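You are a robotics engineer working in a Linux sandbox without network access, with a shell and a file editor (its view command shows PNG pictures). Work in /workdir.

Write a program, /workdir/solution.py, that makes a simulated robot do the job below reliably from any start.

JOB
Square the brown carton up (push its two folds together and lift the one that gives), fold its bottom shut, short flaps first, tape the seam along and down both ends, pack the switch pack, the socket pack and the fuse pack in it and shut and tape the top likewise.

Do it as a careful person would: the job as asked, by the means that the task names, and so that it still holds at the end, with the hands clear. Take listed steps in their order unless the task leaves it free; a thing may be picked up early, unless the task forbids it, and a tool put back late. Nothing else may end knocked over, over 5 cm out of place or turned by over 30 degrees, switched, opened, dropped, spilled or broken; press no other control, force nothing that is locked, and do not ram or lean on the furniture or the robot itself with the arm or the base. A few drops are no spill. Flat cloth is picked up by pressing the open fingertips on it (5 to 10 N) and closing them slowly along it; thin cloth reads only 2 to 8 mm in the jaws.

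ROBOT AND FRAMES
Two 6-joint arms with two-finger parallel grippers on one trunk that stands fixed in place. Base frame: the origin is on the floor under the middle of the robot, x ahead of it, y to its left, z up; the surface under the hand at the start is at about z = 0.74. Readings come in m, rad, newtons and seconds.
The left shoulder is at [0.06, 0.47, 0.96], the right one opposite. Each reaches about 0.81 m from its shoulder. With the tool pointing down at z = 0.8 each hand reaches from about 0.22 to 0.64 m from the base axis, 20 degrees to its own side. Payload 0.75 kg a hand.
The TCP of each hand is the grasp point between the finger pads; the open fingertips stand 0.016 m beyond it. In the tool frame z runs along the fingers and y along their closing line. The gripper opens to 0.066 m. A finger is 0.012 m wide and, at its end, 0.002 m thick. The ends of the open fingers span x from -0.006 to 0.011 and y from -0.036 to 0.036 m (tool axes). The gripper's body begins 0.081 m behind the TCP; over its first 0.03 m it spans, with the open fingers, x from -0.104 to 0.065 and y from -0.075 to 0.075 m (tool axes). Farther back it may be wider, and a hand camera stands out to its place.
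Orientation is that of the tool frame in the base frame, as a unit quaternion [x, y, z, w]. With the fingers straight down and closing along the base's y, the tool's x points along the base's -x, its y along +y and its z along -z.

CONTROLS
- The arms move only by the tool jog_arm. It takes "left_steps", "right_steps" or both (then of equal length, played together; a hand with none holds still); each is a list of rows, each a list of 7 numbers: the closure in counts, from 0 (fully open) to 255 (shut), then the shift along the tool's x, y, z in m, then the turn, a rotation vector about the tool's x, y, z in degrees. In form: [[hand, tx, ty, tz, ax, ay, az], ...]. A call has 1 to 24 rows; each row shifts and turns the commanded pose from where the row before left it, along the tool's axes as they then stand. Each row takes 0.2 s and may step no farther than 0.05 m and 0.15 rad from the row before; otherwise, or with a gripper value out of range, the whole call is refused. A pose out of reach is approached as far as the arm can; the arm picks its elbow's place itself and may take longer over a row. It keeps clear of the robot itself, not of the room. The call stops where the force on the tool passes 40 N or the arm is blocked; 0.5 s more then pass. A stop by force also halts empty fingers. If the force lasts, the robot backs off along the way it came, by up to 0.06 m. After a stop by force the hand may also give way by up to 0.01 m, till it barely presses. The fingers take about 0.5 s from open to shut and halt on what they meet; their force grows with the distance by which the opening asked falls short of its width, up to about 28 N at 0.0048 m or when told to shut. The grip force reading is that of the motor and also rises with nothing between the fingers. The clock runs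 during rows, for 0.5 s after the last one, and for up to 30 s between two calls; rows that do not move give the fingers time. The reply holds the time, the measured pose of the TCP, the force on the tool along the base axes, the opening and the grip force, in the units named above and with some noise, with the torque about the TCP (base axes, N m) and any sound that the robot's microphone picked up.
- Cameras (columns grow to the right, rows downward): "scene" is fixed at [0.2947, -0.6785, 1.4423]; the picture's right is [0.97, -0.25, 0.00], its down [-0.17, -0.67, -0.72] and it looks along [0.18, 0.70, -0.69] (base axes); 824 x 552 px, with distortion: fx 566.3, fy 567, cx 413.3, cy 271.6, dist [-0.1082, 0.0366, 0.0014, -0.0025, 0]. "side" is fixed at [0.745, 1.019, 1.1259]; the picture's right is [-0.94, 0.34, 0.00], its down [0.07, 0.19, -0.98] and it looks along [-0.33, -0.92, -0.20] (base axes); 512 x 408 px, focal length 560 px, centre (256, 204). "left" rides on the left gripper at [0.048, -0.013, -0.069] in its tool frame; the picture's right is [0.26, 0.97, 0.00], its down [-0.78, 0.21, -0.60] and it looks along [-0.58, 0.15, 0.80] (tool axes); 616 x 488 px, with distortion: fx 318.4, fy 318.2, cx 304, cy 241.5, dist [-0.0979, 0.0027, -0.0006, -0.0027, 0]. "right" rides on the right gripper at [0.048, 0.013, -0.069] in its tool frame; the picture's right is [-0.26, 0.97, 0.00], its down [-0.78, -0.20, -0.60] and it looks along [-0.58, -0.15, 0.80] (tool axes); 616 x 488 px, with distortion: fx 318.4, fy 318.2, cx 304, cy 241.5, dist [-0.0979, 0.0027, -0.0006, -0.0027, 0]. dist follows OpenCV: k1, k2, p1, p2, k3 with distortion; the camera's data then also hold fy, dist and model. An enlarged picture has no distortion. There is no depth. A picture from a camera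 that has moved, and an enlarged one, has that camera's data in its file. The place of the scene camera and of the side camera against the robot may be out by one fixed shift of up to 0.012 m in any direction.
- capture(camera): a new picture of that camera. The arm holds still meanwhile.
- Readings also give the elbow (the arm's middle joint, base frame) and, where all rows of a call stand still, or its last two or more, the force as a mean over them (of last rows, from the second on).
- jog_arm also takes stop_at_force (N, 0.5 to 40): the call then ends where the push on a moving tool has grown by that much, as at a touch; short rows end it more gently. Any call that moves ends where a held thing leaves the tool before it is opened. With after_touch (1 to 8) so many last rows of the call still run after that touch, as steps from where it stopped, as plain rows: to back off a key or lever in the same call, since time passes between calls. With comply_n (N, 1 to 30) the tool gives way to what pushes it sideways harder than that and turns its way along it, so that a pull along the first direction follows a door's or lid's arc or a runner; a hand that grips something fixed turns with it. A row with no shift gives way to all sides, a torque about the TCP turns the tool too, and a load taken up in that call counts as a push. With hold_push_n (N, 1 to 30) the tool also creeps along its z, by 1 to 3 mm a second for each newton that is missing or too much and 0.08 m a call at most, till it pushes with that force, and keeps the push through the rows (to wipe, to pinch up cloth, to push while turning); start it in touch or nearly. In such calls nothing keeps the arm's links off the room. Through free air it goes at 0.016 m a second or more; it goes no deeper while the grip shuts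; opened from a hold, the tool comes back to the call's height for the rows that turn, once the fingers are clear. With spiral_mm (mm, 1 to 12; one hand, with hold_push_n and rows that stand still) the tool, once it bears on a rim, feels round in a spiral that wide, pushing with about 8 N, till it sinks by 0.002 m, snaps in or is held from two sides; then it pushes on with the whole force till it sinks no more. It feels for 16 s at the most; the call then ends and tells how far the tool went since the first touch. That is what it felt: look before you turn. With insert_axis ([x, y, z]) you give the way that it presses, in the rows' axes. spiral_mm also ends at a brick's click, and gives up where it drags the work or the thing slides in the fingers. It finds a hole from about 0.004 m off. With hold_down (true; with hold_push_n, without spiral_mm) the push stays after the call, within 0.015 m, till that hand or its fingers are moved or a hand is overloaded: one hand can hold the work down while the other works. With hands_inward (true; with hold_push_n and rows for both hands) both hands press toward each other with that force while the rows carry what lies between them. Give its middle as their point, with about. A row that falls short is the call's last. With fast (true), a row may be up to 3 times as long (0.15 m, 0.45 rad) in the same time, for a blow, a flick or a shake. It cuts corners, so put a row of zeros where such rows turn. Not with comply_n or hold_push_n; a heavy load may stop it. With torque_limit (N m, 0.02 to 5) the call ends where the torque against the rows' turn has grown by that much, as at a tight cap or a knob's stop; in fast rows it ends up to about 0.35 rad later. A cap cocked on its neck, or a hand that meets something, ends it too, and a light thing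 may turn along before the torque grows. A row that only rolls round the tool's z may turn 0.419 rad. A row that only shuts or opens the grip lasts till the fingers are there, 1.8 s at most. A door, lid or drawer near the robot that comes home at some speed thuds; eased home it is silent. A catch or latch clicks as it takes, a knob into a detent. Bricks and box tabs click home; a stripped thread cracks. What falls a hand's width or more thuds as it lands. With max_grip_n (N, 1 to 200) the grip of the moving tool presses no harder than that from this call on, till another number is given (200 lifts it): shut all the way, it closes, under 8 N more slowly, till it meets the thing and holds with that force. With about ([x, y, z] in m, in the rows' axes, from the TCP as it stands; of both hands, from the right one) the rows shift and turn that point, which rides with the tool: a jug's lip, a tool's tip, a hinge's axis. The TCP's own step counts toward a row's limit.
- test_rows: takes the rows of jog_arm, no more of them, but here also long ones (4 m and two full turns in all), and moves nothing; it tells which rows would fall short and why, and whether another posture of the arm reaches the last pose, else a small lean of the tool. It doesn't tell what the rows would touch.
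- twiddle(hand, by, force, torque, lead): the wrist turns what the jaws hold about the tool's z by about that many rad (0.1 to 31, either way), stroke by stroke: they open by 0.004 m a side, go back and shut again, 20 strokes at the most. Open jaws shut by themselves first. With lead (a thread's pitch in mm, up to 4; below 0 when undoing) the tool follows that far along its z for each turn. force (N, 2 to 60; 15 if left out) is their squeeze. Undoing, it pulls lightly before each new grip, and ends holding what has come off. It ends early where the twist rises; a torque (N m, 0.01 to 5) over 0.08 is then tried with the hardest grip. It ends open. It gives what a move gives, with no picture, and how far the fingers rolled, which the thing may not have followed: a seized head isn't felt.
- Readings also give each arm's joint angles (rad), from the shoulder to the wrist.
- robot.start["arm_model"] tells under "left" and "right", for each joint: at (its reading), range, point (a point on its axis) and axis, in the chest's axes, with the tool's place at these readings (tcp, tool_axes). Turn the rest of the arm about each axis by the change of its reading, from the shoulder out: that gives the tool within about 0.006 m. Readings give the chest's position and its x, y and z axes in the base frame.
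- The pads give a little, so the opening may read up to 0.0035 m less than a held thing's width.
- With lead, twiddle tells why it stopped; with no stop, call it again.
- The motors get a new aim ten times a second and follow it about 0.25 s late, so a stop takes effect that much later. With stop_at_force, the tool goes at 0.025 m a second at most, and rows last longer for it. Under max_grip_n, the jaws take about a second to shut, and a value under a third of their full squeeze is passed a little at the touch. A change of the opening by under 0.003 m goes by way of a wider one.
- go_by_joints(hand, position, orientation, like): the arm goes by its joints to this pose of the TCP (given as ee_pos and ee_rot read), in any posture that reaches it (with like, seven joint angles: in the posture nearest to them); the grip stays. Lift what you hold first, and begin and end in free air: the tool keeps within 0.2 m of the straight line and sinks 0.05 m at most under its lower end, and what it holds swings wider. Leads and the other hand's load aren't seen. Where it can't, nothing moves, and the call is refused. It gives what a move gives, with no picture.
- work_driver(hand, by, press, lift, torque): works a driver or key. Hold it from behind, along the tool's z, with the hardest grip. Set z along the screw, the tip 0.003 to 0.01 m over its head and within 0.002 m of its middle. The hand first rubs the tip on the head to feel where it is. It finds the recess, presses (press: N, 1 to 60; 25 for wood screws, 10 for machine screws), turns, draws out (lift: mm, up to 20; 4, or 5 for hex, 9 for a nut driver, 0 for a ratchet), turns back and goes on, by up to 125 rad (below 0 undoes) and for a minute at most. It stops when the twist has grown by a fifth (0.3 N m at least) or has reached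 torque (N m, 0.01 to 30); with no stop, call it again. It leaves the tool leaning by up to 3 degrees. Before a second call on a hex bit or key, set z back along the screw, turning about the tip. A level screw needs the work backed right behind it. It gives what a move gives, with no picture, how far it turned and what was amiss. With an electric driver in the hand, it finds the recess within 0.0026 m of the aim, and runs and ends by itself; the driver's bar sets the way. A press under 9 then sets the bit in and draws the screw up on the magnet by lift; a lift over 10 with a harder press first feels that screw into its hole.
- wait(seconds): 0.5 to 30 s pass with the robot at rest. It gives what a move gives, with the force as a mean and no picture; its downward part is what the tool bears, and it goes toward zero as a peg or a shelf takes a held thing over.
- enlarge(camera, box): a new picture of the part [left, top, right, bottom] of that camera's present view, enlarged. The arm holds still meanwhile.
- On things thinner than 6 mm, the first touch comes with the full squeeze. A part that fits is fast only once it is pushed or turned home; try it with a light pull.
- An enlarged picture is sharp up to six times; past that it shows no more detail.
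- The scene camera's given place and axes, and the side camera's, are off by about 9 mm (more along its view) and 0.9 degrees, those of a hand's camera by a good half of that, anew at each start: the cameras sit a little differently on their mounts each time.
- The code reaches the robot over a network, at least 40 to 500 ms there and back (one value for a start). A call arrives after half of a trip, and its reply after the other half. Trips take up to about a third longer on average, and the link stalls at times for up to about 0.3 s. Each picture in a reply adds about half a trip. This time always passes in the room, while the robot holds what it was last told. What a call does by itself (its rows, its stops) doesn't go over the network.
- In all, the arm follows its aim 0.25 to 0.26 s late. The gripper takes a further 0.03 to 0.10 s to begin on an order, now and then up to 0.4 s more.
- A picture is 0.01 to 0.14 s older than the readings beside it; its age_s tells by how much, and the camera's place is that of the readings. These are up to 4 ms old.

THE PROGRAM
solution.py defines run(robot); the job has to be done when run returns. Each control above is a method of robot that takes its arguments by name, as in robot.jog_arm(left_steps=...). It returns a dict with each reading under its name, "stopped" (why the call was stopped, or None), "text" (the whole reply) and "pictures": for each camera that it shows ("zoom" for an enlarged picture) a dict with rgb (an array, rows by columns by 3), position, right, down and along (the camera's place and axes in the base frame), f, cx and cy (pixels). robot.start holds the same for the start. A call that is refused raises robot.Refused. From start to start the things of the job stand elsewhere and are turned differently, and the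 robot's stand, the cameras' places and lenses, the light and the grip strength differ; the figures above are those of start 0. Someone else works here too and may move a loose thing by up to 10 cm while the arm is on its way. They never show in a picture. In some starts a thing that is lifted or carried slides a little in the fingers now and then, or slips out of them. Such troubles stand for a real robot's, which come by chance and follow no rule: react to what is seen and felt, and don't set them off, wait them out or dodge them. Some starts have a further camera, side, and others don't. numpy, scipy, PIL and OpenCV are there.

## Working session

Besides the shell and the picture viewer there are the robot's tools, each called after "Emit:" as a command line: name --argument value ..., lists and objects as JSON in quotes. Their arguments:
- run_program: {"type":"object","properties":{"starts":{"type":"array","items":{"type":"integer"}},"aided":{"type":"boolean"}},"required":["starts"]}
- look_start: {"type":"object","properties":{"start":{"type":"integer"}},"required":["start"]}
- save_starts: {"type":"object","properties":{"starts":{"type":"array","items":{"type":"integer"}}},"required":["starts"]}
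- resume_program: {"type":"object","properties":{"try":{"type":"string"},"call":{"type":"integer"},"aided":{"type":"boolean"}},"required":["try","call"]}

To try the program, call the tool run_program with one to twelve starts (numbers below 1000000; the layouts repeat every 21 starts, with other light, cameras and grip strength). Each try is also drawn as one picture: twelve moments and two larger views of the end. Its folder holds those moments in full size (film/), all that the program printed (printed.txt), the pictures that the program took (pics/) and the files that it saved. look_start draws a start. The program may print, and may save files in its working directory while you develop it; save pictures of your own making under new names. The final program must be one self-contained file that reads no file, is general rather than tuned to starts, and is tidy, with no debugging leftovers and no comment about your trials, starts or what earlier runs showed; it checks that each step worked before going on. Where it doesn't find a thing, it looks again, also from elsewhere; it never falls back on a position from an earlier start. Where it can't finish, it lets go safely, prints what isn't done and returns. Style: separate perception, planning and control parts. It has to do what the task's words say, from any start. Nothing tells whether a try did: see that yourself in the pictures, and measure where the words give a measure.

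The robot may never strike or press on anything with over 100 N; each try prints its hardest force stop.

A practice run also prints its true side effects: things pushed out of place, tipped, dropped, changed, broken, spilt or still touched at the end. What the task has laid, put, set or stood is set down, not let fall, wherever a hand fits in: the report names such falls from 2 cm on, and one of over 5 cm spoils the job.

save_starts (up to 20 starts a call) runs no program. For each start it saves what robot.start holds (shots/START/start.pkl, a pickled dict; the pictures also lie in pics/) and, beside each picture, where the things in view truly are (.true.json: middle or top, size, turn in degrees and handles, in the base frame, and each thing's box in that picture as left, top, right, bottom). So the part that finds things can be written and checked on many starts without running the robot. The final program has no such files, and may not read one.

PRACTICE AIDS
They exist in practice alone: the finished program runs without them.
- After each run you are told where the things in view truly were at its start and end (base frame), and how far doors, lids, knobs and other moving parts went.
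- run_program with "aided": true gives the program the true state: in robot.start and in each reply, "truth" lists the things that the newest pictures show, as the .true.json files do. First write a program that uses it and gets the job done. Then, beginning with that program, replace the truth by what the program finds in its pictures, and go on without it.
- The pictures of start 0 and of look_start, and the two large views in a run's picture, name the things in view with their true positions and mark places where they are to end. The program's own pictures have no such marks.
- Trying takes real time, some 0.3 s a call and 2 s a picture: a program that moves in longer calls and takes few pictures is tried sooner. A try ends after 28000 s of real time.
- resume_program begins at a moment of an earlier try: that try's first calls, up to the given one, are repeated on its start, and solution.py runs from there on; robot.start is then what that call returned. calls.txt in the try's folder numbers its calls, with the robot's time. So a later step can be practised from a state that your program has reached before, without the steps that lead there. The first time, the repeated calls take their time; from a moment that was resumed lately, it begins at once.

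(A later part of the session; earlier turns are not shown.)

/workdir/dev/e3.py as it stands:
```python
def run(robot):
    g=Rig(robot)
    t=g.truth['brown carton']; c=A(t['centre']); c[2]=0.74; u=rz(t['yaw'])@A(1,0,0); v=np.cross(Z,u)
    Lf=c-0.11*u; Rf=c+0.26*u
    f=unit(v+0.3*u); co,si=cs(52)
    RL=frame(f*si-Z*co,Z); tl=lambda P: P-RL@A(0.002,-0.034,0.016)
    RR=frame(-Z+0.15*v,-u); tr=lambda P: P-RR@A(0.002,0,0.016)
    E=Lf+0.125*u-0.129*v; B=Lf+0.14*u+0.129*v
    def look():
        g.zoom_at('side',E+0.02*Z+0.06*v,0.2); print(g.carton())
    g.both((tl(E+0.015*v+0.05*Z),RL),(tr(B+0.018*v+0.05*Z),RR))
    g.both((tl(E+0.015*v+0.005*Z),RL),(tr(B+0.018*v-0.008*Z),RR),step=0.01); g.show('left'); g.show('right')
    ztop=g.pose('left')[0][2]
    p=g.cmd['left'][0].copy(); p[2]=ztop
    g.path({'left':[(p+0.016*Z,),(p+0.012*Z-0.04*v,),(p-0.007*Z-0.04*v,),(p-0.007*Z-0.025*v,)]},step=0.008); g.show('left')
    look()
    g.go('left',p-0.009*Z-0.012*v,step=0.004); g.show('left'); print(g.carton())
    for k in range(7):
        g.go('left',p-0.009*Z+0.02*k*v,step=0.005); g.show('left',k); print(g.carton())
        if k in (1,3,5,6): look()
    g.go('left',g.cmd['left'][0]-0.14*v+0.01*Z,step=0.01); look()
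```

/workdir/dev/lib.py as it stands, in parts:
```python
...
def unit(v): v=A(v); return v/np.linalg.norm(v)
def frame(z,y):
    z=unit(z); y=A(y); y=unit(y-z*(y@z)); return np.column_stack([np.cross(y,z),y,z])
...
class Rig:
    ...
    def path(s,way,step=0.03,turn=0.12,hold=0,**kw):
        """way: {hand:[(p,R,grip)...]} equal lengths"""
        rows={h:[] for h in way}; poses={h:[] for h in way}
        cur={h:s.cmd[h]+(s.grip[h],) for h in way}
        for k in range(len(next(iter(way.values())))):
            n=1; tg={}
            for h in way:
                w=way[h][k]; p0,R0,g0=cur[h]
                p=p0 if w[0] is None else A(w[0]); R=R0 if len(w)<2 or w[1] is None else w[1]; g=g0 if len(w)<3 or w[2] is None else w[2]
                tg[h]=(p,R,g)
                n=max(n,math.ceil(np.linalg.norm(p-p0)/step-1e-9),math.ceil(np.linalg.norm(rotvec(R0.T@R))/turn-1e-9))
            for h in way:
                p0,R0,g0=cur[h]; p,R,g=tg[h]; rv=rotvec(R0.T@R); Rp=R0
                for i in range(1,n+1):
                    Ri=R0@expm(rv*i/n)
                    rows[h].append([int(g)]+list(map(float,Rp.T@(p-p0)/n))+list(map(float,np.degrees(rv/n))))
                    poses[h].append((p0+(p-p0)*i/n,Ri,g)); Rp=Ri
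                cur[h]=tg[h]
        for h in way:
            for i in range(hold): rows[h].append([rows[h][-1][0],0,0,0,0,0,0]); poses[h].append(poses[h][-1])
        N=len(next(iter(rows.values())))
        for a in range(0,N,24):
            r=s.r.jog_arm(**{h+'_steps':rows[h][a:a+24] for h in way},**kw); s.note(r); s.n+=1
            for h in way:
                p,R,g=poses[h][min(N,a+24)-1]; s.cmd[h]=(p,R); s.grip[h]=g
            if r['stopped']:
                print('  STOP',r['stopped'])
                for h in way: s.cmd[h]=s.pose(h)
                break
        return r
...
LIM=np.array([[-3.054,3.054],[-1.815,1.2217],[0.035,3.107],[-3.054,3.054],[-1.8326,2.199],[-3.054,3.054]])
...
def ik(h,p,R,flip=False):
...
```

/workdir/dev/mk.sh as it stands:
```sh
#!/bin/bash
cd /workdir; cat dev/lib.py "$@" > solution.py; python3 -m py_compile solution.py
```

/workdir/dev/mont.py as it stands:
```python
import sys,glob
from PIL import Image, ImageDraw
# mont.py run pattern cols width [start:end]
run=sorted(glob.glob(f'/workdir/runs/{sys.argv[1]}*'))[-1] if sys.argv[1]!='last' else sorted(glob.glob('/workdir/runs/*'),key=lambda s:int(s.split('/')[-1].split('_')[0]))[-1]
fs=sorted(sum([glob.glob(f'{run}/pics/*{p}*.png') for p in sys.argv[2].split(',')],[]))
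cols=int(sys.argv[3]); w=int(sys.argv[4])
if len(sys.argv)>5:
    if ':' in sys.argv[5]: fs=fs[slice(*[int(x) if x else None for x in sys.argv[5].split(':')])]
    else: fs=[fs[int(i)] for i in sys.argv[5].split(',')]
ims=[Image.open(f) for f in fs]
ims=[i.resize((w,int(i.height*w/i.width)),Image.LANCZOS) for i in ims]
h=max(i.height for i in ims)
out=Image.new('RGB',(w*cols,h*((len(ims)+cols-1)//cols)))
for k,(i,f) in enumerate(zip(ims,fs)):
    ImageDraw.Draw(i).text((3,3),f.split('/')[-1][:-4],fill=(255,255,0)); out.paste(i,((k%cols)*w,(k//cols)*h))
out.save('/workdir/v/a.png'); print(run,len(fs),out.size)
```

View /workdir/v/a.png

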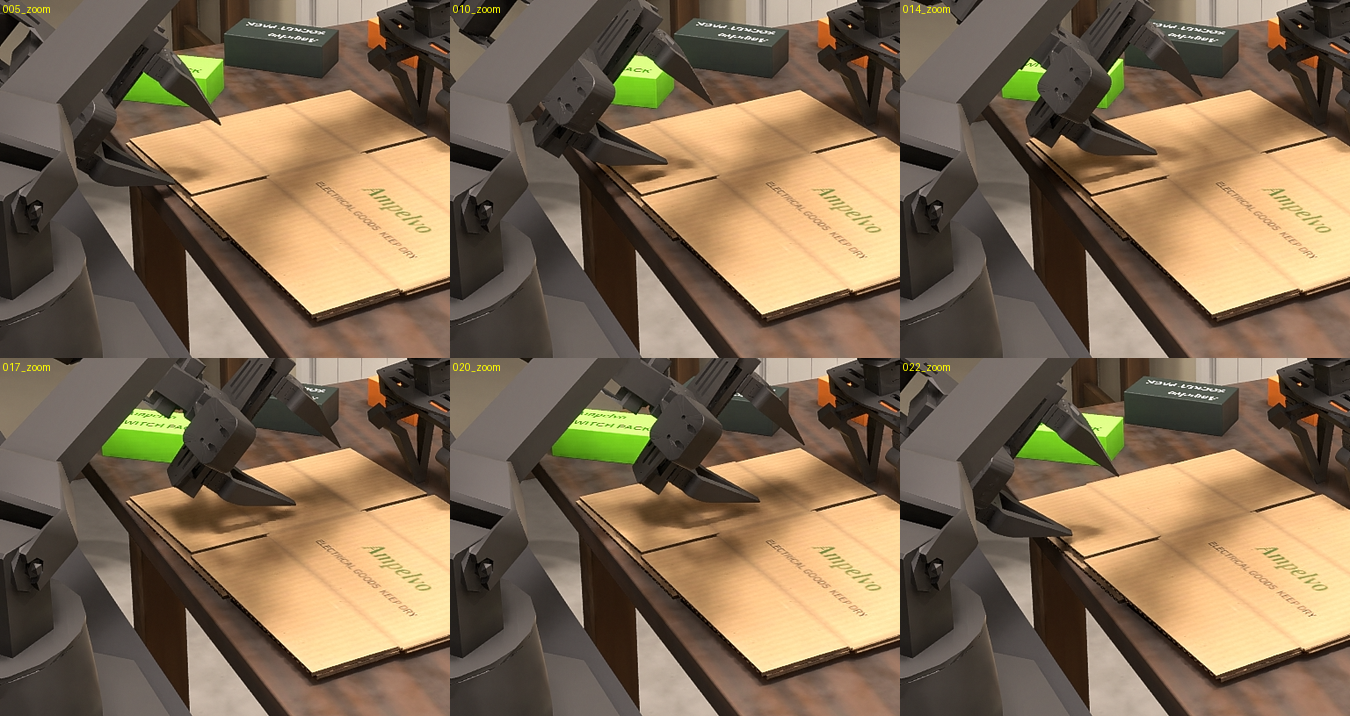

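```bash
cd /workdir; python3 - <<'EOF'
s=open('dev/lib.py').read()
s=s.replace("""        N=len(next(iter(rows.values())))
""","""        N=len(next(iter(rows.values())))
        for h in way:
            for i,(p,R,_) in enumerate(poses[h]):
                qs=[ik(h,p,R,f) for f in (False,True)]
                if qs[0] is None or not any(((q>LIM[:,0]+.02)&(q<LIM[:,1]-.02)).all() for q in qs):
                    print('  UNREACH',h,i,N,p,qs[0]); break
""")
open('dev/lib.py','w').write(s)
s=open('dev/e3.py').read()
s=s.replace("f=unit(v+0.3*u)","f=unit(v+0.45*u)").replace("RR=frame(-Z+0.15*v,-u)","RR=frame(-Z+0.15*v-0.05*u,-u)").replace("(p-0.007*Z-0.04*v,),(p-0.007*Z-0.025*v,)","(p-0.006*Z-0.04*v,),(p-0.006*Z-0.025*v,)")
open('dev/e3.py','w').write(s)
EOF
dev/mk.sh dev/e3.py
```

```text
(no output)
```

Emit:
run_program --starts '[5]' --aided true

```text
start 5: the program ran to its end; ended at 29 s after 18 calls; force stops 0; side effects: none; picture: runs/013_start5/film.png
truly, at the start (base frame, m): brown carton middle [0.375, -0.03, 0.742], turned -90.0 degrees; switch pack middle [0.316, 0.207, 0.757], turned -83.0 degrees; brown carton inside top [0.33, -0.03, 0.818], turned -90.0 degrees; socket pack middle [0.467, 0.208, 0.759], turned 126.0 degrees; fuse pack middle [0.605, 0.085, 0.757], turned 81.0 degrees; brown carton back wall middle [0.375, -0.18, 0.751], turned to 178.0 degrees (shut 90.0, open 0.0); brown carton back bottom flap middle [0.286, -0.18, 0.751], turned to 0.0 degrees (shut 90.0, open 0.0); brown carton right bottom flap middle [0.29, -0.215, 0.744], turned to -0.0 degrees (shut 90.0, open 0.0); brown carton right wall middle [0.375, -0.215, 0.744], turned to 2.0 degrees (shut 90.0, open 0.0); brown carton front bottom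 flap middle [0.286, -0.03, 0.742], turned to 0.0 degrees (shut 90.0, open 0.0); brown carton left bottom flap middle [0.29, 0.005, 0.748], turned to 0.0 degrees (shut 90.0, open 0.0); brown carton left wall middle [0.375, 0.005, 0.748], turned to 2.0 degrees (shut 90.0, open 0.0); brown carton back top flap middle [0.464, -0.18, 0.751], turned to 0.0 degrees (shut 90.0, open 0.0); brown carton right top flap middle [0.46, -0.215, 0.744], turned to -0.0 degrees (shut 90.0, open 0.0); brown carton front top flap middle [0.464, -0.03, 0.742], turned to 0.0 degrees (shut 90.0, open 0.0); brown carton left top flap middle [0.46, 0.005, 0.748], turned to 0.0 degrees (shut 90.0, open 0.0)
truly, at the end (base frame, m): brown carton middle [0.375, -0.03, 0.742], turned -90.0 degrees; switch pack middle [0.316, 0.207, 0.757], turned -83.0 degrees; brown carton inside top [0.33, -0.03, 0.818], turned -90.0 degrees; socket pack middle [0.467, 0.208, 0.759], turned 126.0 degrees; fuse pack middle [0.605, 0.085, 0.757], turned 81.0 degrees; brown carton front top flap middle [0.464, -0.03, 0.742], turned to 0.0 degrees (shut 90.0, open 0.0); brown carton left top flap middle [0.46, 0.005, 0.748], turned to 0.0 degrees (shut 90.0, open 0.0); brown carton back top flap middle [0.464, -0.18, 0.751], turned to 0.0 degrees (shut 90.0, open 0.0); brown carton left bottom flap middle [0.29, 0.005, 0.748], turned to 0.0 degrees (shut 90.0, open 0.0); brown carton front bottom flap middle [0.286, -0.03, 0.742], turned to 0.0 degrees (shut 90.0, open 0.0); brown carton left wall middle [0.375, 0.005, 0.748], turned to 2.0 degrees (shut 90.0, open 0.0); brown carton right top flap middle [0.46, -0.215, 0.744], turned to -0.0 degrees (shut 90.0, open 0.0); brown carton back wall middle [0.375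, -0.18, 0.751], turned to 178.0 degrees (shut 90.0, open 0.0); brown carton back bottom flap middle [0.286, -0.18, 0.751], turned to 0.0 degrees (shut 90.0, open 0.0); brown carton right wall middle [0.375, -0.215, 0.744], turned to 2.0 degrees (shut 90.0, open 0.0); brown carton right bottom flap middle [0.29, -0.215, 0.744], turned to -0.0 degrees (shut 90.0, open 0.0)
truly, parts that move: brown carton back wall turns from 90 (shut) to 0 (open) degrees: 178 at the start, 178 to 178 on the way, 178 at the end; brown carton back bottom flap turns from 90 (shut) to 0 (open) degrees: 0 at the start, 0 to 0 on the way, 0 at the end; brown carton right bottom flap turns from 90 (shut) to 0 (open) degrees: -0 at the start, -0 to -0 on the way, -0 at the end; brown carton right wall turns from 90 (shut) to 0 (open) degrees: 2 at the start, 2 to 2 on the way, 2 at the end; brown carton front bottom flap turns from 90 (shut) to 0 (open) degrees: 0 at the start, 0 to 0 on the way, 0 at the end; brown carton left bottom flap turns from 90 (shut) to 0 (open) degrees: 0 at the start, 0 to 0 on the way, 0 at the end; brown carton left wall turns from 90 (shut) to 0 (open) degrees: 2 at the start, 2 to 2 on the way, 2 at the end; brown carton back top flap turns from 90 (shut) to 0 (open) degrees: 0 at the start, 0 to 0 on the way, 0 at the end
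g0.1
[2]  r p[ 0.5198 -0.0571  0.8015] e[-1.8  3.7 53.4] er[0.4 0.3 0.1] F[-2.7 -2.   2.3] w0.0659 g0.0
[3]  l p[ 0.2462 -0.0401  0.9006] e[ 3.4 10.1 63.7] er[-1.9  2.2  5.6] F[-1.4  0.4  1.8] w0.0661 g0.0
c[0.375, -0.03, 0.742] yaw-90.0 tilt0 bbf=0 btf=0 bw=178 fbf=0 ftf=0 lbf=0 ltf=0 lw=2 rbf=-0 rtf=-0 rw=2
[5]  l p[ 0.2584 -0.0395  0.8968] e[ 2.6 10.7 62.9] er[-2.   2.2  5.5] F[0.2 0.4 3.6] w0.0661 g0.1
c[0.375, -0.03, 0.742] yaw-90.0 tilt0 bbf=0 btf=0 bw=178 fbf=0 ftf=0 lbf=0 ltf=0 lw=2 rbf=-0 rtf=-0 rw=2
[6] 0 l p[ 0.2703 -0.038   0.8945] e[ 2.5 12.2 60.6] er[-1.9  2.3  5.5] F[-0.3  3.   1.7] w0.0661 g0.1
c[0.375, -0.03, 0.742] yaw-90.0 tilt0 bbf=0 btf=0 bw=178 fbf=0 ftf=0 lbf=0 ltf=0 lw=2 rbf=-0 rtf=-0 rw=2
[7] 1 l p[ 0.2894 -0.0343  0.8928] e[ 1.6 15.9 58.9] er[-1.6  2.4  5.5] F[-2.6  4.5  2.4] w0.0661 g0.1
c[0.375, -0.03, 0.742] yaw-90.0 tilt0 bbf=0 btf=0 bw=178 fbf=0 ftf=0 lbf=0 ltf=0 lw=2 rbf=-0 rtf=-0 rw=2
c[0.375, -0.03, 0.742] yaw-90.0 tilt0 bbf=0 btf=0 bw=178 fbf=0 ftf=0 lbf=0 ltf=0 lw=2 rbf=-0 rtf=-0 rw=2
[9] 2 l p[ 0.31   -0.0303  0.8903] e[ 2.2 19.9 56.4] er[-1.3  2.5  5.6] F[-2.6  8.3  1.7] w0.0661 g0.0
c[0.375, -0.03, 0.742] yaw-90.0 tilt0 bbf=0 btf=0 bw=178 fbf=0 ftf=0 lbf=0 ltf=0 lw=2 rbf=-0 rtf=-0 rw=2
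[10] 3 l p[ 0.3291 -0.0292  0.889 ] e[ 1.3 21.  55.1] er[-1.4  2.5  5.5] F[-3.4  9.6  1.1] w0.0661 g0.0
c[0.375, -0.03, 0.742] yaw-90.0 tilt0 bbf=0 btf=0 bw=178 fbf=0 ftf=0 lbf=0 ltf=0 lw=2 rbf=-0 rtf=-0 rw=2
c[0.375, -0.03, 0.742] yaw-90.0 tilt0 bbf=0 btf=0 bw=178 fbf=0 ftf=0 lbf=0 ltf=0 lw=2 rbf=-0 rtf=-0 rw=2
[12] 4 l p[ 0.3487 -0.027   0.8885] e[ 0.9 23.2 54.6] er[-1.4  2.5  5.5] F[-3.3  7.2  1.6] w0.0661 g0.1
c[0.375, -0.03, 0.742] yaw-90.0 tilt0 bbf=0 btf=0 bw=178 fbf=0 ftf=0 lbf=0 ltf=0 lw=2 rbf=-0 rtf=-0 rw=2
[13] 5 l p[ 0.369  -0.0252  0.888 ] e[ 1.2 25.  54.1] er[-1.3  2.3  5.4] F[-4.5  8.8  2.3] w0.0661 g0.1
c[0.375, -0.03, 0.742] yaw-90.0 tilt0 bbf=0 btf=0 bw=178 fbf=0 ftf=0 lbf=0 ltf=0 lw=2 rbf=-0 rtf=-0 rw=2
c[0.375, -0.03, 0.742] yaw-90.0 tilt0 bbf=0 btf=0 bw=178 fbf=0 ftf=0 lbf=0 ltf=0 lw=2 rbf=-0 rtf=-0 rw=2
[15] 6 l p[ 0.3887 -0.0236  0.8881] e[ 0.9 26.6 54.2] er[-1.3  2.3  5.4] F[-4.8  8.9  2. ] w0.0661 g0.0
c[0.375, -0.03, 0.742] yaw-90.0 tilt0 bbf=0 btf=0 bw=178 fbf=0 ftf=0 lbf=0 ltf=0 lw=2 rbf=-0 rtf=-0 rw=2
c[0.375, -0.03, 0.742] yaw-90.0 tilt0 bbf=0 btf=0 bw=178 fbf=0 ftf=0 lbf=0 ltf=0 lw=2 rbf=-0 rtf=-0 rw=2
c[0.375, -0.03, 0.742] yaw-90.0 tilt0 bbf=0 btf=0 bw=178 fbf=0 ftf=0 lbf=0 ltf=0 lw=2 rbf=-0 rtf=-0 rw=2
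```

```bash
cd /workdir; python3 dev/mont.py last zoom 3 450
```

```text
/workdir/runs/013_start5 6 (1350, 716)
```

View /workdir/v/a.png

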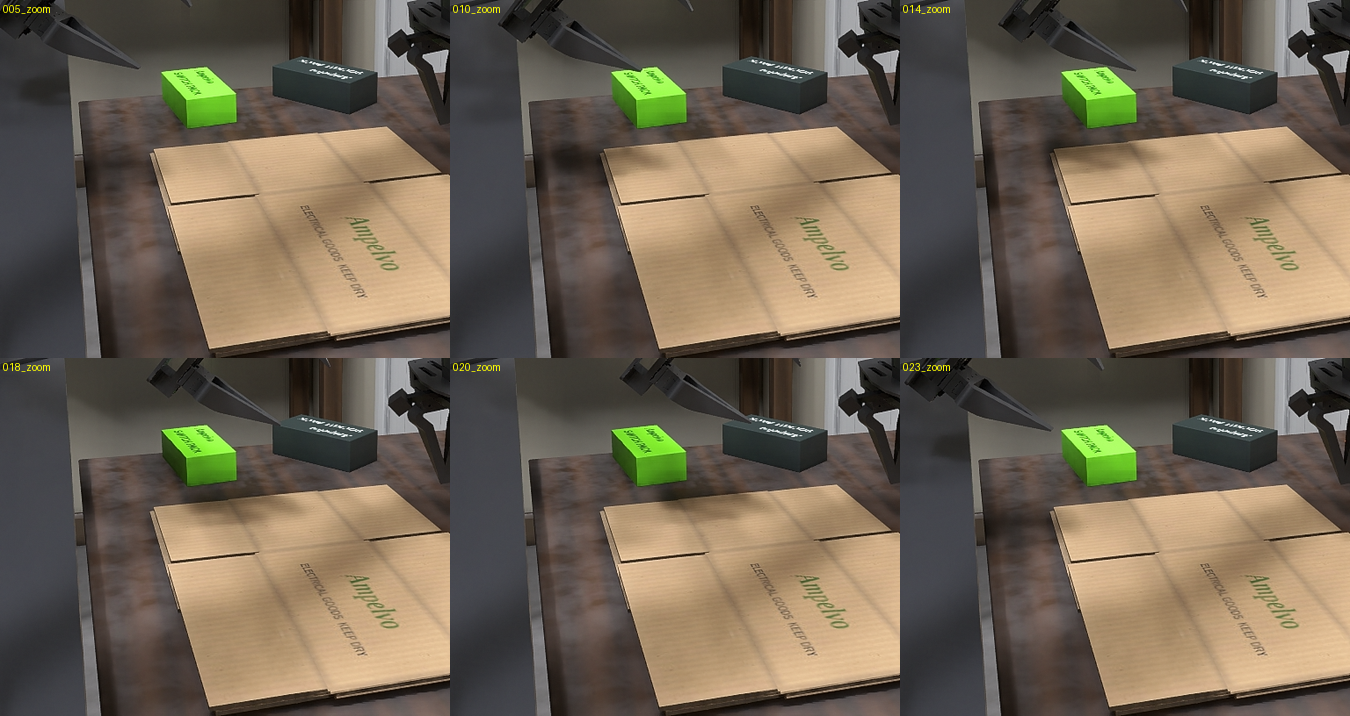

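```bash
cd /workdir; ls; cat dev/lib.py
```

```text
__pycache__
dev
pics
runs
shots
solution.py
start0
v
import numpy as np, math, pickle
from scipy.spatial.transform import Rotation as Rot
np.set_printoptions(precision=4, suppress=True, linewidth=160)
A=lambda *v: np.array(v[0] if len(v)==1 else v, float)
def rx(d): return Rot.from_euler('x',d,degrees=True).as_matrix()
def ry(d): return Rot.from_euler('y',d,degrees=True).as_matrix()
def rz(d): return Rot.from_euler('z',d,degrees=True).as_matrix()
DOWN=np.diag([-1.,1.,-1.])
def unit(v): v=A(v); return v/np.linalg.norm(v)
def frame(z,y):
    z=unit(z); y=A(y); y=unit(y-z*(y@z)); return np.column_stack([np.cross(y,z),y,z])
def rotvec(R): return Rot.from_matrix(R).as_rotvec()
def expm(v): return Rot.from_rotvec(v).as_matrix()
H=('left','right')
class Rig:
    def __init__(s,robot):
        s.r=robot; s.last=robot.start; s.truth={}; s.note(robot.start)
        s.cmd={h:s.pose(h) for h in H}
        s.grip={h:int(round(255*(1-min(1,s.last[h+'_grip_width']/0.066)))) for h in H}
        s.n=0
    def note(s,r):
        if 'left_ee_pos' in r: s.last=r
        t=r.get('truth')
        if t:
            for x in (t['things'] if isinstance(t,dict) else t): s.truth[x['name'].replace('brown carton ','')]=x
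    def pose(s,h): return A(s.last[h+'_ee_pos']),Rot.from_quat(s.last[h+'_ee_rot']).as_matrix()
    def force(s,h): return A(s.last[h+'_contact_force'])
    def path(s,way,step=0.03,turn=0.12,hold=0,**kw):
        """way: {hand:[(p,R,grip)...]} equal lengths"""
        rows={h:[] for h in way}; poses={h:[] for h in way}
        cur={h:s.cmd[h]+(s.grip[h],) for h in way}
        for k in range(len(next(iter(way.values())))):
            n=1; tg={}
            for h in way:
                w=way[h][k]; p0,R0,g0=cur[h]
                p=p0 if w[0] is None else A(w[0]); R=R0 if len(w)<2 or w[1] is None else w[1]; g=g0 if len(w)<3 or w[2] is None else w[2]
                tg[h]=(p,R,g)
                n=max(n,math.ceil(np.linalg.norm(p-p0)/step-1e-9),math.ceil(np.linalg.norm(rotvec(R0.T@R))/turn-1e-9))
            for h in way:
                p0,R0,g0=cur[h]; p,R,g=tg[h]; rv=rotvec(R0.T@R); Rp=R0
                for i in range(1,n+1):
                    Ri=R0@expm(rv*i/n)
                    rows[h].append([int(g)]+list(map(float,Rp.T@(p-p0)/n))+list(map(float,np.degrees(rv/n))))
                    poses[h].append((p0+(p-p0)*i/n,Ri,g)); Rp=Ri
                cur[h]=tg[h]
        for h in way:
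            for i in range(hold): rows[h].append([rows[h][-1][0],0,0,0,0,0,0]); poses[h].append(poses[h][-1])
        N=len(next(iter(rows.values())))
        for h in way:
            for i,(p,R,_) in enumerate(poses[h]):
                qs=[ik(h,p,R,f) for f in (False,True)]
                if qs[0] is None or not any(((q>LIM[:,0]+.02)&(q<LIM[:,1]-.02)).all() for q in qs):
                    print('  UNREACH',h,i,N,p,qs[0]); break
        for a in range(0,N,24):
            r=s.r.jog_arm(**{h+'_steps':rows[h][a:a+24] for h in way},**kw); s.note(r); s.n+=1
            for h in way:
                p,R,g=poses[h][min(N,a+24)-1]; s.cmd[h]=(p,R); s.grip[h]=g
            if r['stopped']:
                print('  STOP',r['stopped'])
                for h in way: s.cmd[h]=s.pose(h)
                break
        return r
    def go(s,h,p=None,R=None,g=None,**kw): return s.path({h:[(p,R,g)]},**kw)
    def both(s,l,r,**kw): return s.path({'left':[l],'right':[r]},**kw)
    def show(s,h,tag=''):
        p,R=s.pose(h); pc,Rc=s.cmd[h]
        print(f"[{s.n}] {tag} {h[0]} p{p} e{np.round((p-pc)*1000,1)} er{np.round(np.degrees(rotvec(R@Rc.T)),1)} F{s.force(h)} w{s.last[h+'_grip_width']} g{s.last[h+'_finger_force']}")
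    def cap(s,c):
        r=s.r.capture(camera=c); s.note(r); s.n+=1; return r['pictures'][c]
    def zoom(s,c,box):
        r=s.r.enlarge(camera=c,box=[int(b) for b in box]); s.note(r); s.n+=1; return r['pictures']['zoom']
    def zoom_at(s,c,P,half):
        cam=s.r.start['pictures'][c] if c in s.r.start.get('pictures',{}) else s.cap(c)
        d=A(P)-cam['position']; z=d@cam['along']; u=cam['cx']+cam['f']*(d@cam['right'])/z; v=cam['cy']+cam['f']*(d@cam['down'])/z
        hh,ww=cam['rgb'].shape[:2]; a=half*cam['f']/z; b=a*hh/ww
        return s.zoom(c,[max(0,u-a),max(0,v-b),min(ww,u+a),min(hh,v+b)])
    def angles(s):
        return ' '.join(f"{''.join(w[0] for w in k.split())}={v['now']:.0f}" for k,v in sorted(s.truth.items()) if 'now' in v)
    def carton(s):
        t=s.truth['brown carton']; return f"c{t['centre']} yaw{t['yaw']} tilt{t['tilt']} "+s.angles()
LIM=np.array([[-3.054,3.054],[-1.815,1.2217],[0.035,3.107],[-3.054,3.054],[-1.8326,2.199],[-3.054,3.054]])
L1=math.hypot(.3,.06); OFF=math.atan2(.06,.3); L2=0.3; L3=0.2
def shoulder(h): return A(0.06,0.47 if h=='left' else -0.47,0.96)
def _r(ax,a): return Rot.from_euler(ax,a).as_matrix()
def fk(h,q):
    az=-q[0] if h=='left' else q[0]
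    R=_r('z',az); e=shoulder(h)+R@_r('y',q[1]+OFF)@A(0,0,L1)
    R=R@_r('y',q[1]+q[2]); w=e+R@A(0,0,L2)
    sg=-1 if h=='left' else 1
    R=R@_r('z',sg*q[3])@_r('y',q[4])@_r('z',sg*q[5])
    return w+R[:,2]*L3,R,e,w
def ik(h,p,R,flip=False):
    w=A(p)-R[:,2]*L3-shoulder(h); az=math.atan2(w[1],w[0]); r=math.hypot(w[0],w[1]); d=np.linalg.norm(w)
    c=(d*d-L1*L1-L2*L2)/(2*L1*L2)
    if abs(c)>1: return None
    b=math.acos(c); a=math.atan2(r,w[2])-math.atan2(L2*math.sin(b),L1+L2*c)
    M=(_r('z',az)@_r('y',a+b)).T@R
    q5=math.acos(np.clip(M[2,2],-1,1)); q4=math.atan2(M[1,2],M[0,2]); q6=math.atan2(M[2,1],-M[2,0])
    if flip: q5=-q5; q4=(q4+2*math.pi)%(2*math.pi)-math.pi; q6=(q6+2*math.pi)%(2*math.pi)-math.pi
    sg=-1 if h=='left' else 1
    return A(sg*az,a-OFF,b+OFF,sg*q4,q5,sg*q6)
def joints(r,h): return np.delete(A(r[h+'_joint angles']),2)
Z=A(0,0,1)
def cs(d): return math.cos(math.radians(d)),math.sin(math.radians(d))
```

```bash
cd /workdir; ls runs; cat dev/e3.py; cat dev/e2.py; cat dev/mont.py; cat dev/vis.py; tail -50 runs/013*/printed.txt
```

```text
002_start6
003_start3
004_start3
005_start0
006_start14
007_start14
008_start14
009_start14
010_start14
011_start14
012_start14
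013_start5
def run(robot):
    g=Rig(robot)
    t=g.truth['brown carton']; c=A(t['centre']); c[2]=0.74; u=rz(t['yaw'])@A(1,0,0); v=np.cross(Z,u)
    Lf=c-0.11*u; Rf=c+0.26*u
    f=unit(v+0.45*u); co,si=cs(52)
    RL=frame(f*si-Z*co,Z); tl=lambda P: P-RL@A(0.002,-0.034,0.016)
    RR=frame(-Z+0.15*v-0.05*u,-u); tr=lambda P: P-RR@A(0.002,0,0.016)
    E=Lf+0.125*u-0.129*v; B=Lf+0.14*u+0.129*v
    def look():
        g.zoom_at('side',E+0.02*Z+0.06*v,0.2); print(g.carton())
    g.both((tl(E+0.015*v+0.05*Z),RL),(tr(B+0.018*v+0.05*Z),RR))
    g.both((tl(E+0.015*v+0.005*Z),RL),(tr(B+0.018*v-0.008*Z),RR),step=0.01); g.show('left'); g.show('right')
    ztop=g.pose('left')[0][2]
    p=g.cmd['left'][0].copy(); p[2]=ztop
    g.path({'left':[(p+0.016*Z,),(p+0.012*Z-0.04*v,),(p-0.006*Z-0.04*v,),(p-0.006*Z-0.025*v,)]},step=0.008); g.show('left')
    look()
    g.go('left',p-0.009*Z-0.012*v,step=0.004); g.show('left'); print(g.carton())
    for k in range(7):
        g.go('left',p-0.009*Z+0.02*k*v,step=0.005); g.show('left',k); print(g.carton())
        if k in (1,3,5,6): look()
    g.go('left',g.cmd['left'][0]-0.14*v+0.01*Z,step=0.01); look()
def run(robot):
    g=Rig(robot)
    def tool(inward,tilt,sgn):
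        co,si=cs(tilt); return frame(-Z*co+inward*si,sgn*inward)
    def tip(P,R): return P-R@A(0.002,0,0.016)
    for tl,tr,hr in ((33,5,0),(33,33,0.005),(33,33,0.007),(33,22,0)):
        t=g.truth['brown carton']; c=A(t['centre']); c[2]=0.74; u=rz(t['yaw'])@A(1,0,0)
        Lf=c-0.11*u; Rf=c+0.26*u
        RL=tool(u,tl,-1); RR=tool(-u,tr,1)
        g.both((tip(Lf-0.014*u+0.04*Z,RL),RL,255),(tip(Rf+0.014*u+0.04*Z,RR),RR,255))
        g.both((tip(Lf-0.014*u-0.004*Z,RL),RL),(tip(Rf+0.014*u-0.004*Z,RR),RR),step=0.01)
        dl,dr=[(g.pose(h)[0]-g.cmd[h][0])*Z-0.004*Z for h in H]
        z0={h:g.pose(h)[0][2] for h in H}
        dl=dl-0.003*Z; dr=dr+(hr if hr>0 else -0.002)*Z
        out=[]
        for k,(a,b,ul,ur) in enumerate(((0.004,0.006,0,0),(0.008,0.02,0.0,0.0),(0.008,0.028,0.0,0.035),(0.008,0.045,0.0,0.04),(0.008,0.06,0.0,0.04),(0.008,0.07,0.0,0.04),(0.008,0.08,0.0,0.04))):
            g.both((tip(Lf+a*u+ul*Z+dl,RL),RL),(tip(Rf-b*u+ur*Z+dr,RR),RR),step=0.005)
            out.append((g.truth['left wall']['now'],g.truth['brown carton']['tilt'],int(np.linalg.norm(g.force('left'))),int(np.linalg.norm(g.force('right')))))
            if k==1: out.append([float(round((g.pose(h)[0][2]-z0[h])*1000,1)) for h in H])
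            if k==3: g.zoom_at('side',Rf+0.03*Z,0.06);g.zoom_at('side',Lf+0.02*Z,0.06)
            if g.truth['left wall']['now']>10 or g.last['stopped'] or max(out[-1][-2:])>34: break
        print(tl,tr,hr,out)
        if g.truth['left wall']['now']>10: break
        pl,pr=g.pose('left')[0],g.pose('right')[0]
        g.both((pl+0.003*u,RL),(pr-0.006*u-0.025*Z,RR),step=0.01)
        g.both((pl-0.01*u+0.004*Z,RL),(pr+0.015*u-0.025*Z,RR),step=0.01)
    g.zoom_at('side',c+0.075*u+0.05*Z,0.3)
import sys,glob
from PIL import Image, ImageDraw
# mont.py run pattern cols width [start:end]
run=sorted(glob.glob(f'/workdir/runs/{sys.argv[1]}*'))[-1] if sys.argv[1]!='last' else sorted(glob.glob('/workdir/runs/*'),key=lambda s:int(s.split('/')[-1].split('_')[0]))[-1]
fs=sorted(sum([glob.glob(f'{run}/pics/*{p}*.png') for p in sys.argv[2].split(',')],[]))
cols=int(sys.argv[3]); w=int(sys.argv[4])
if len(sys.argv)>5:
    if ':' in sys.argv[5]: fs=fs[slice(*[int(x) if x else None for x in sys.argv[5].split(':')])]
    else: fs=[fs[int(i)] for i in sys.argv[5].split(',')]
ims=[Image.open(f) for f in fs]
ims=[i.resize((w,int(i.height*w/i.width)),Image.LANCZOS) for i in ims]
h=max(i.height for i in ims)
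out=Image.new('RGB',(w*cols,h*((len(ims)+cols-1)//cols)))
for k,(i,f) in enumerate(zip(ims,fs)):
    ImageDraw.Draw(i).text((3,3),f.split('/')[-1][:-4],fill=(255,255,0)); out.paste(i,((k%cols)*w,(k//cols)*h))
out.save('/workdir/v/a.png'); print(run,len(fs),out.size)
import numpy as np, json, cv2
from PIL import Image
def load(f):
    c=json.load(open(f[:-4]+'.json')); c['rgb']=np.array(Image.open(f).convert('RGB')); return c
def project(c,P):
    P=np.asarray(P,float); d=P-np.array(c['position']); z=d@np.array(c['along']); x=d@np.array(c['right'])/z; y=d@np.array(c['down'])/z
    k1,k2,p1,p2,k3=c.get('dist',[0]*5); r=x*x+y*y; s=1+k1*r+k2*r*r+k3*r**3
    xd=x*s+2*p1*x*y+p2*(r+2*x*x); yd=y*s+p1*(r+2*y*y)+2*p2*x*y
    return np.stack([c['cx']+c['f']*xd,c['cy']+c.get('fy',c['f'])*yd],-1)
def ortho(c,x0,x1,y0,y1,z,res):
    X,Y=np.meshgrid(np.arange(x0,x1,res),np.arange(y1,y0,-res))
    uv=project(c,np.stack([X,Y,np.full_like(X,z)],-1)).astype(np.float32)
    return cv2.remap(c['rgb'],uv[...,0],uv[...,1],cv2.INTER_CUBIC)
[2]  l p[ 0.2732 -0.0363  0.8429] e[ 5.4 13.9 61.3] er[-1.7  2.   5.9] F[-1.2  9.   5.6] w0.0661 g0.1
[2]  r p[ 0.5198 -0.0571  0.8015] e[-1.8  3.7 53.4] er[0.4 0.3 0.1] F[-2.7 -2.   2.3] w0.0659 g0.0
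[3]  l p[ 0.2462 -0.0401  0.9006] e[ 3.4 10.1 63.7] er[-1.9  2.2  5.6] F[-1.4  0.4  1.8] w0.0661 g0.0
c[0.375, -0.03, 0.742] yaw-90.0 tilt0 bbf=0 btf=0 bw=178 fbf=0 ftf=0 lbf=0 ltf=0 lw=2 rbf=-0 rtf=-0 rw=2
[5]  l p[ 0.2584 -0.0395  0.8968] e[ 2.6 10.7 62.9] er[-2.   2.2  5.5] F[0.2 0.4 3.6] w0.0661 g0.1
c[0.375, -0.03, 0.742] yaw-90.0 tilt0 bbf=0 btf=0 bw=178 fbf=0 ftf=0 lbf=0 ltf=0 lw=2 rbf=-0 rtf=-0 rw=2
[6] 0 l p[ 0.2703 -0.038   0.8945] e[ 2.5 12.2 60.6] er[-1.9  2.3  5.5] F[-0.3  3.   1.7] w0.0661 g0.1
c[0.375, -0.03, 0.742] yaw-90.0 tilt0 bbf=0 btf=0 bw=178 fbf=0 ftf=0 lbf=0 ltf=0 lw=2 rbf=-0 rtf=-0 rw=2
[7] 1 l p[ 0.2894 -0.0343  0.8928] e[ 1.6 15.9 58.9] er[-1.6  2.4  5.5] F[-2.6  4.5  2.4] w0.0661 g0.1
c[0.375, -0.03, 0.742] yaw-90.0 tilt0 bbf=0 btf=0 bw=178 fbf=0 ftf=0 lbf=0 ltf=0 lw=2 rbf=-0 rtf=-0 rw=2
c[0.375, -0.03, 0.742] yaw-90.0 tilt0 bbf=0 btf=0 bw=178 fbf=0 ftf=0 lbf=0 ltf=0 lw=2 rbf=-0 rtf=-0 rw=2
[9] 2 l p[ 0.31   -0.0303  0.8903] e[ 2.2 19.9 56.4] er[-1.3  2.5  5.6] F[-2.6  8.3  1.7] w0.0661 g0.0
c[0.375, -0.03, 0.742] yaw-90.0 tilt0 bbf=0 btf=0 bw=178 fbf=0 ftf=0 lbf=0 ltf=0 lw=2 rbf=-0 rtf=-0 rw=2
[10] 3 l p[ 0.3291 -0.0292  0.889 ] e[ 1.3 21.  55.1] er[-1.4  2.5  5.5] F[-3.4  9.6  1.1] w0.0661 g0.0
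c[0.375, -0.03, 0.742] yaw-90.0 tilt0 bbf=0 btf=0 bw=178 fbf=0 ftf=0 lbf=0 ltf=0 lw=2 rbf=-0 rtf=-0 rw=2
c[0.375, -0.03, 0.742] yaw-90.0 tilt0 bbf=0 btf=0 bw=178 fbf=0 ftf=0 lbf=0 ltf=0 lw=2 rbf=-0 rtf=-0 rw=2
[12] 4 l p[ 0.3487 -0.027   0.8885] e[ 0.9 23.2 54.6] er[-1.4  2.5  5.5] F[-3.3  7.2  1.6] w0.0661 g0.1
c[0.375, -0.03, 0.742] yaw-90.0 tilt0 bbf=0 btf=0 bw=178 fbf=0 ftf=0 lbf=0 ltf=0 lw=2 rbf=-0 rtf=-0 rw=2
[13] 5 l p[ 0.369  -0.0252  0.888 ] e[ 1.2 25.  54.1] er[-1.3  2.3  5.4] F[-4.5  8.8  2.3] w0.0661 g0.1
c[0.375, -0.03, 0.742] yaw-90.0 tilt0 bbf=0 btf=0 bw=178 fbf=0 ftf=0 lbf=0 ltf=0 lw=2 rbf=-0 rtf=-0 rw=2
c[0.375, -0.03, 0.742] yaw-90.0 tilt0 bbf=0 btf=0 bw=178 fbf=0 ftf=0 lbf=0 ltf=0 lw=2 rbf=-0 rtf=-0 rw=2
[15] 6 l p[ 0.3887 -0.0236  0.8881] e[ 0.9 26.6 54.2] er[-1.3  2.3  5.4] F[-4.8  8.9  2. ] w0.0661 g0.0
c[0.375, -0.03, 0.742] yaw-90.0 tilt0 bbf=0 btf=0 bw=178 fbf=0 ftf=0 lbf=0 ltf=0 lw=2 rbf=-0 rtf=-0 rw=2
c[0.375, -0.03, 0.742] yaw-90.0 tilt0 bbf=0 btf=0 bw=178 fbf=0 ftf=0 lbf=0 ltf=0 lw=2 rbf=-0 rtf=-0 rw=2
c[0.375, -0.03, 0.742] yaw-90.0 tilt0 bbf=0 btf=0 bw=178 fbf=0 ftf=0 lbf=0 ltf=0 lw=2 rbf=-0 rtf=-0 rw=2
```

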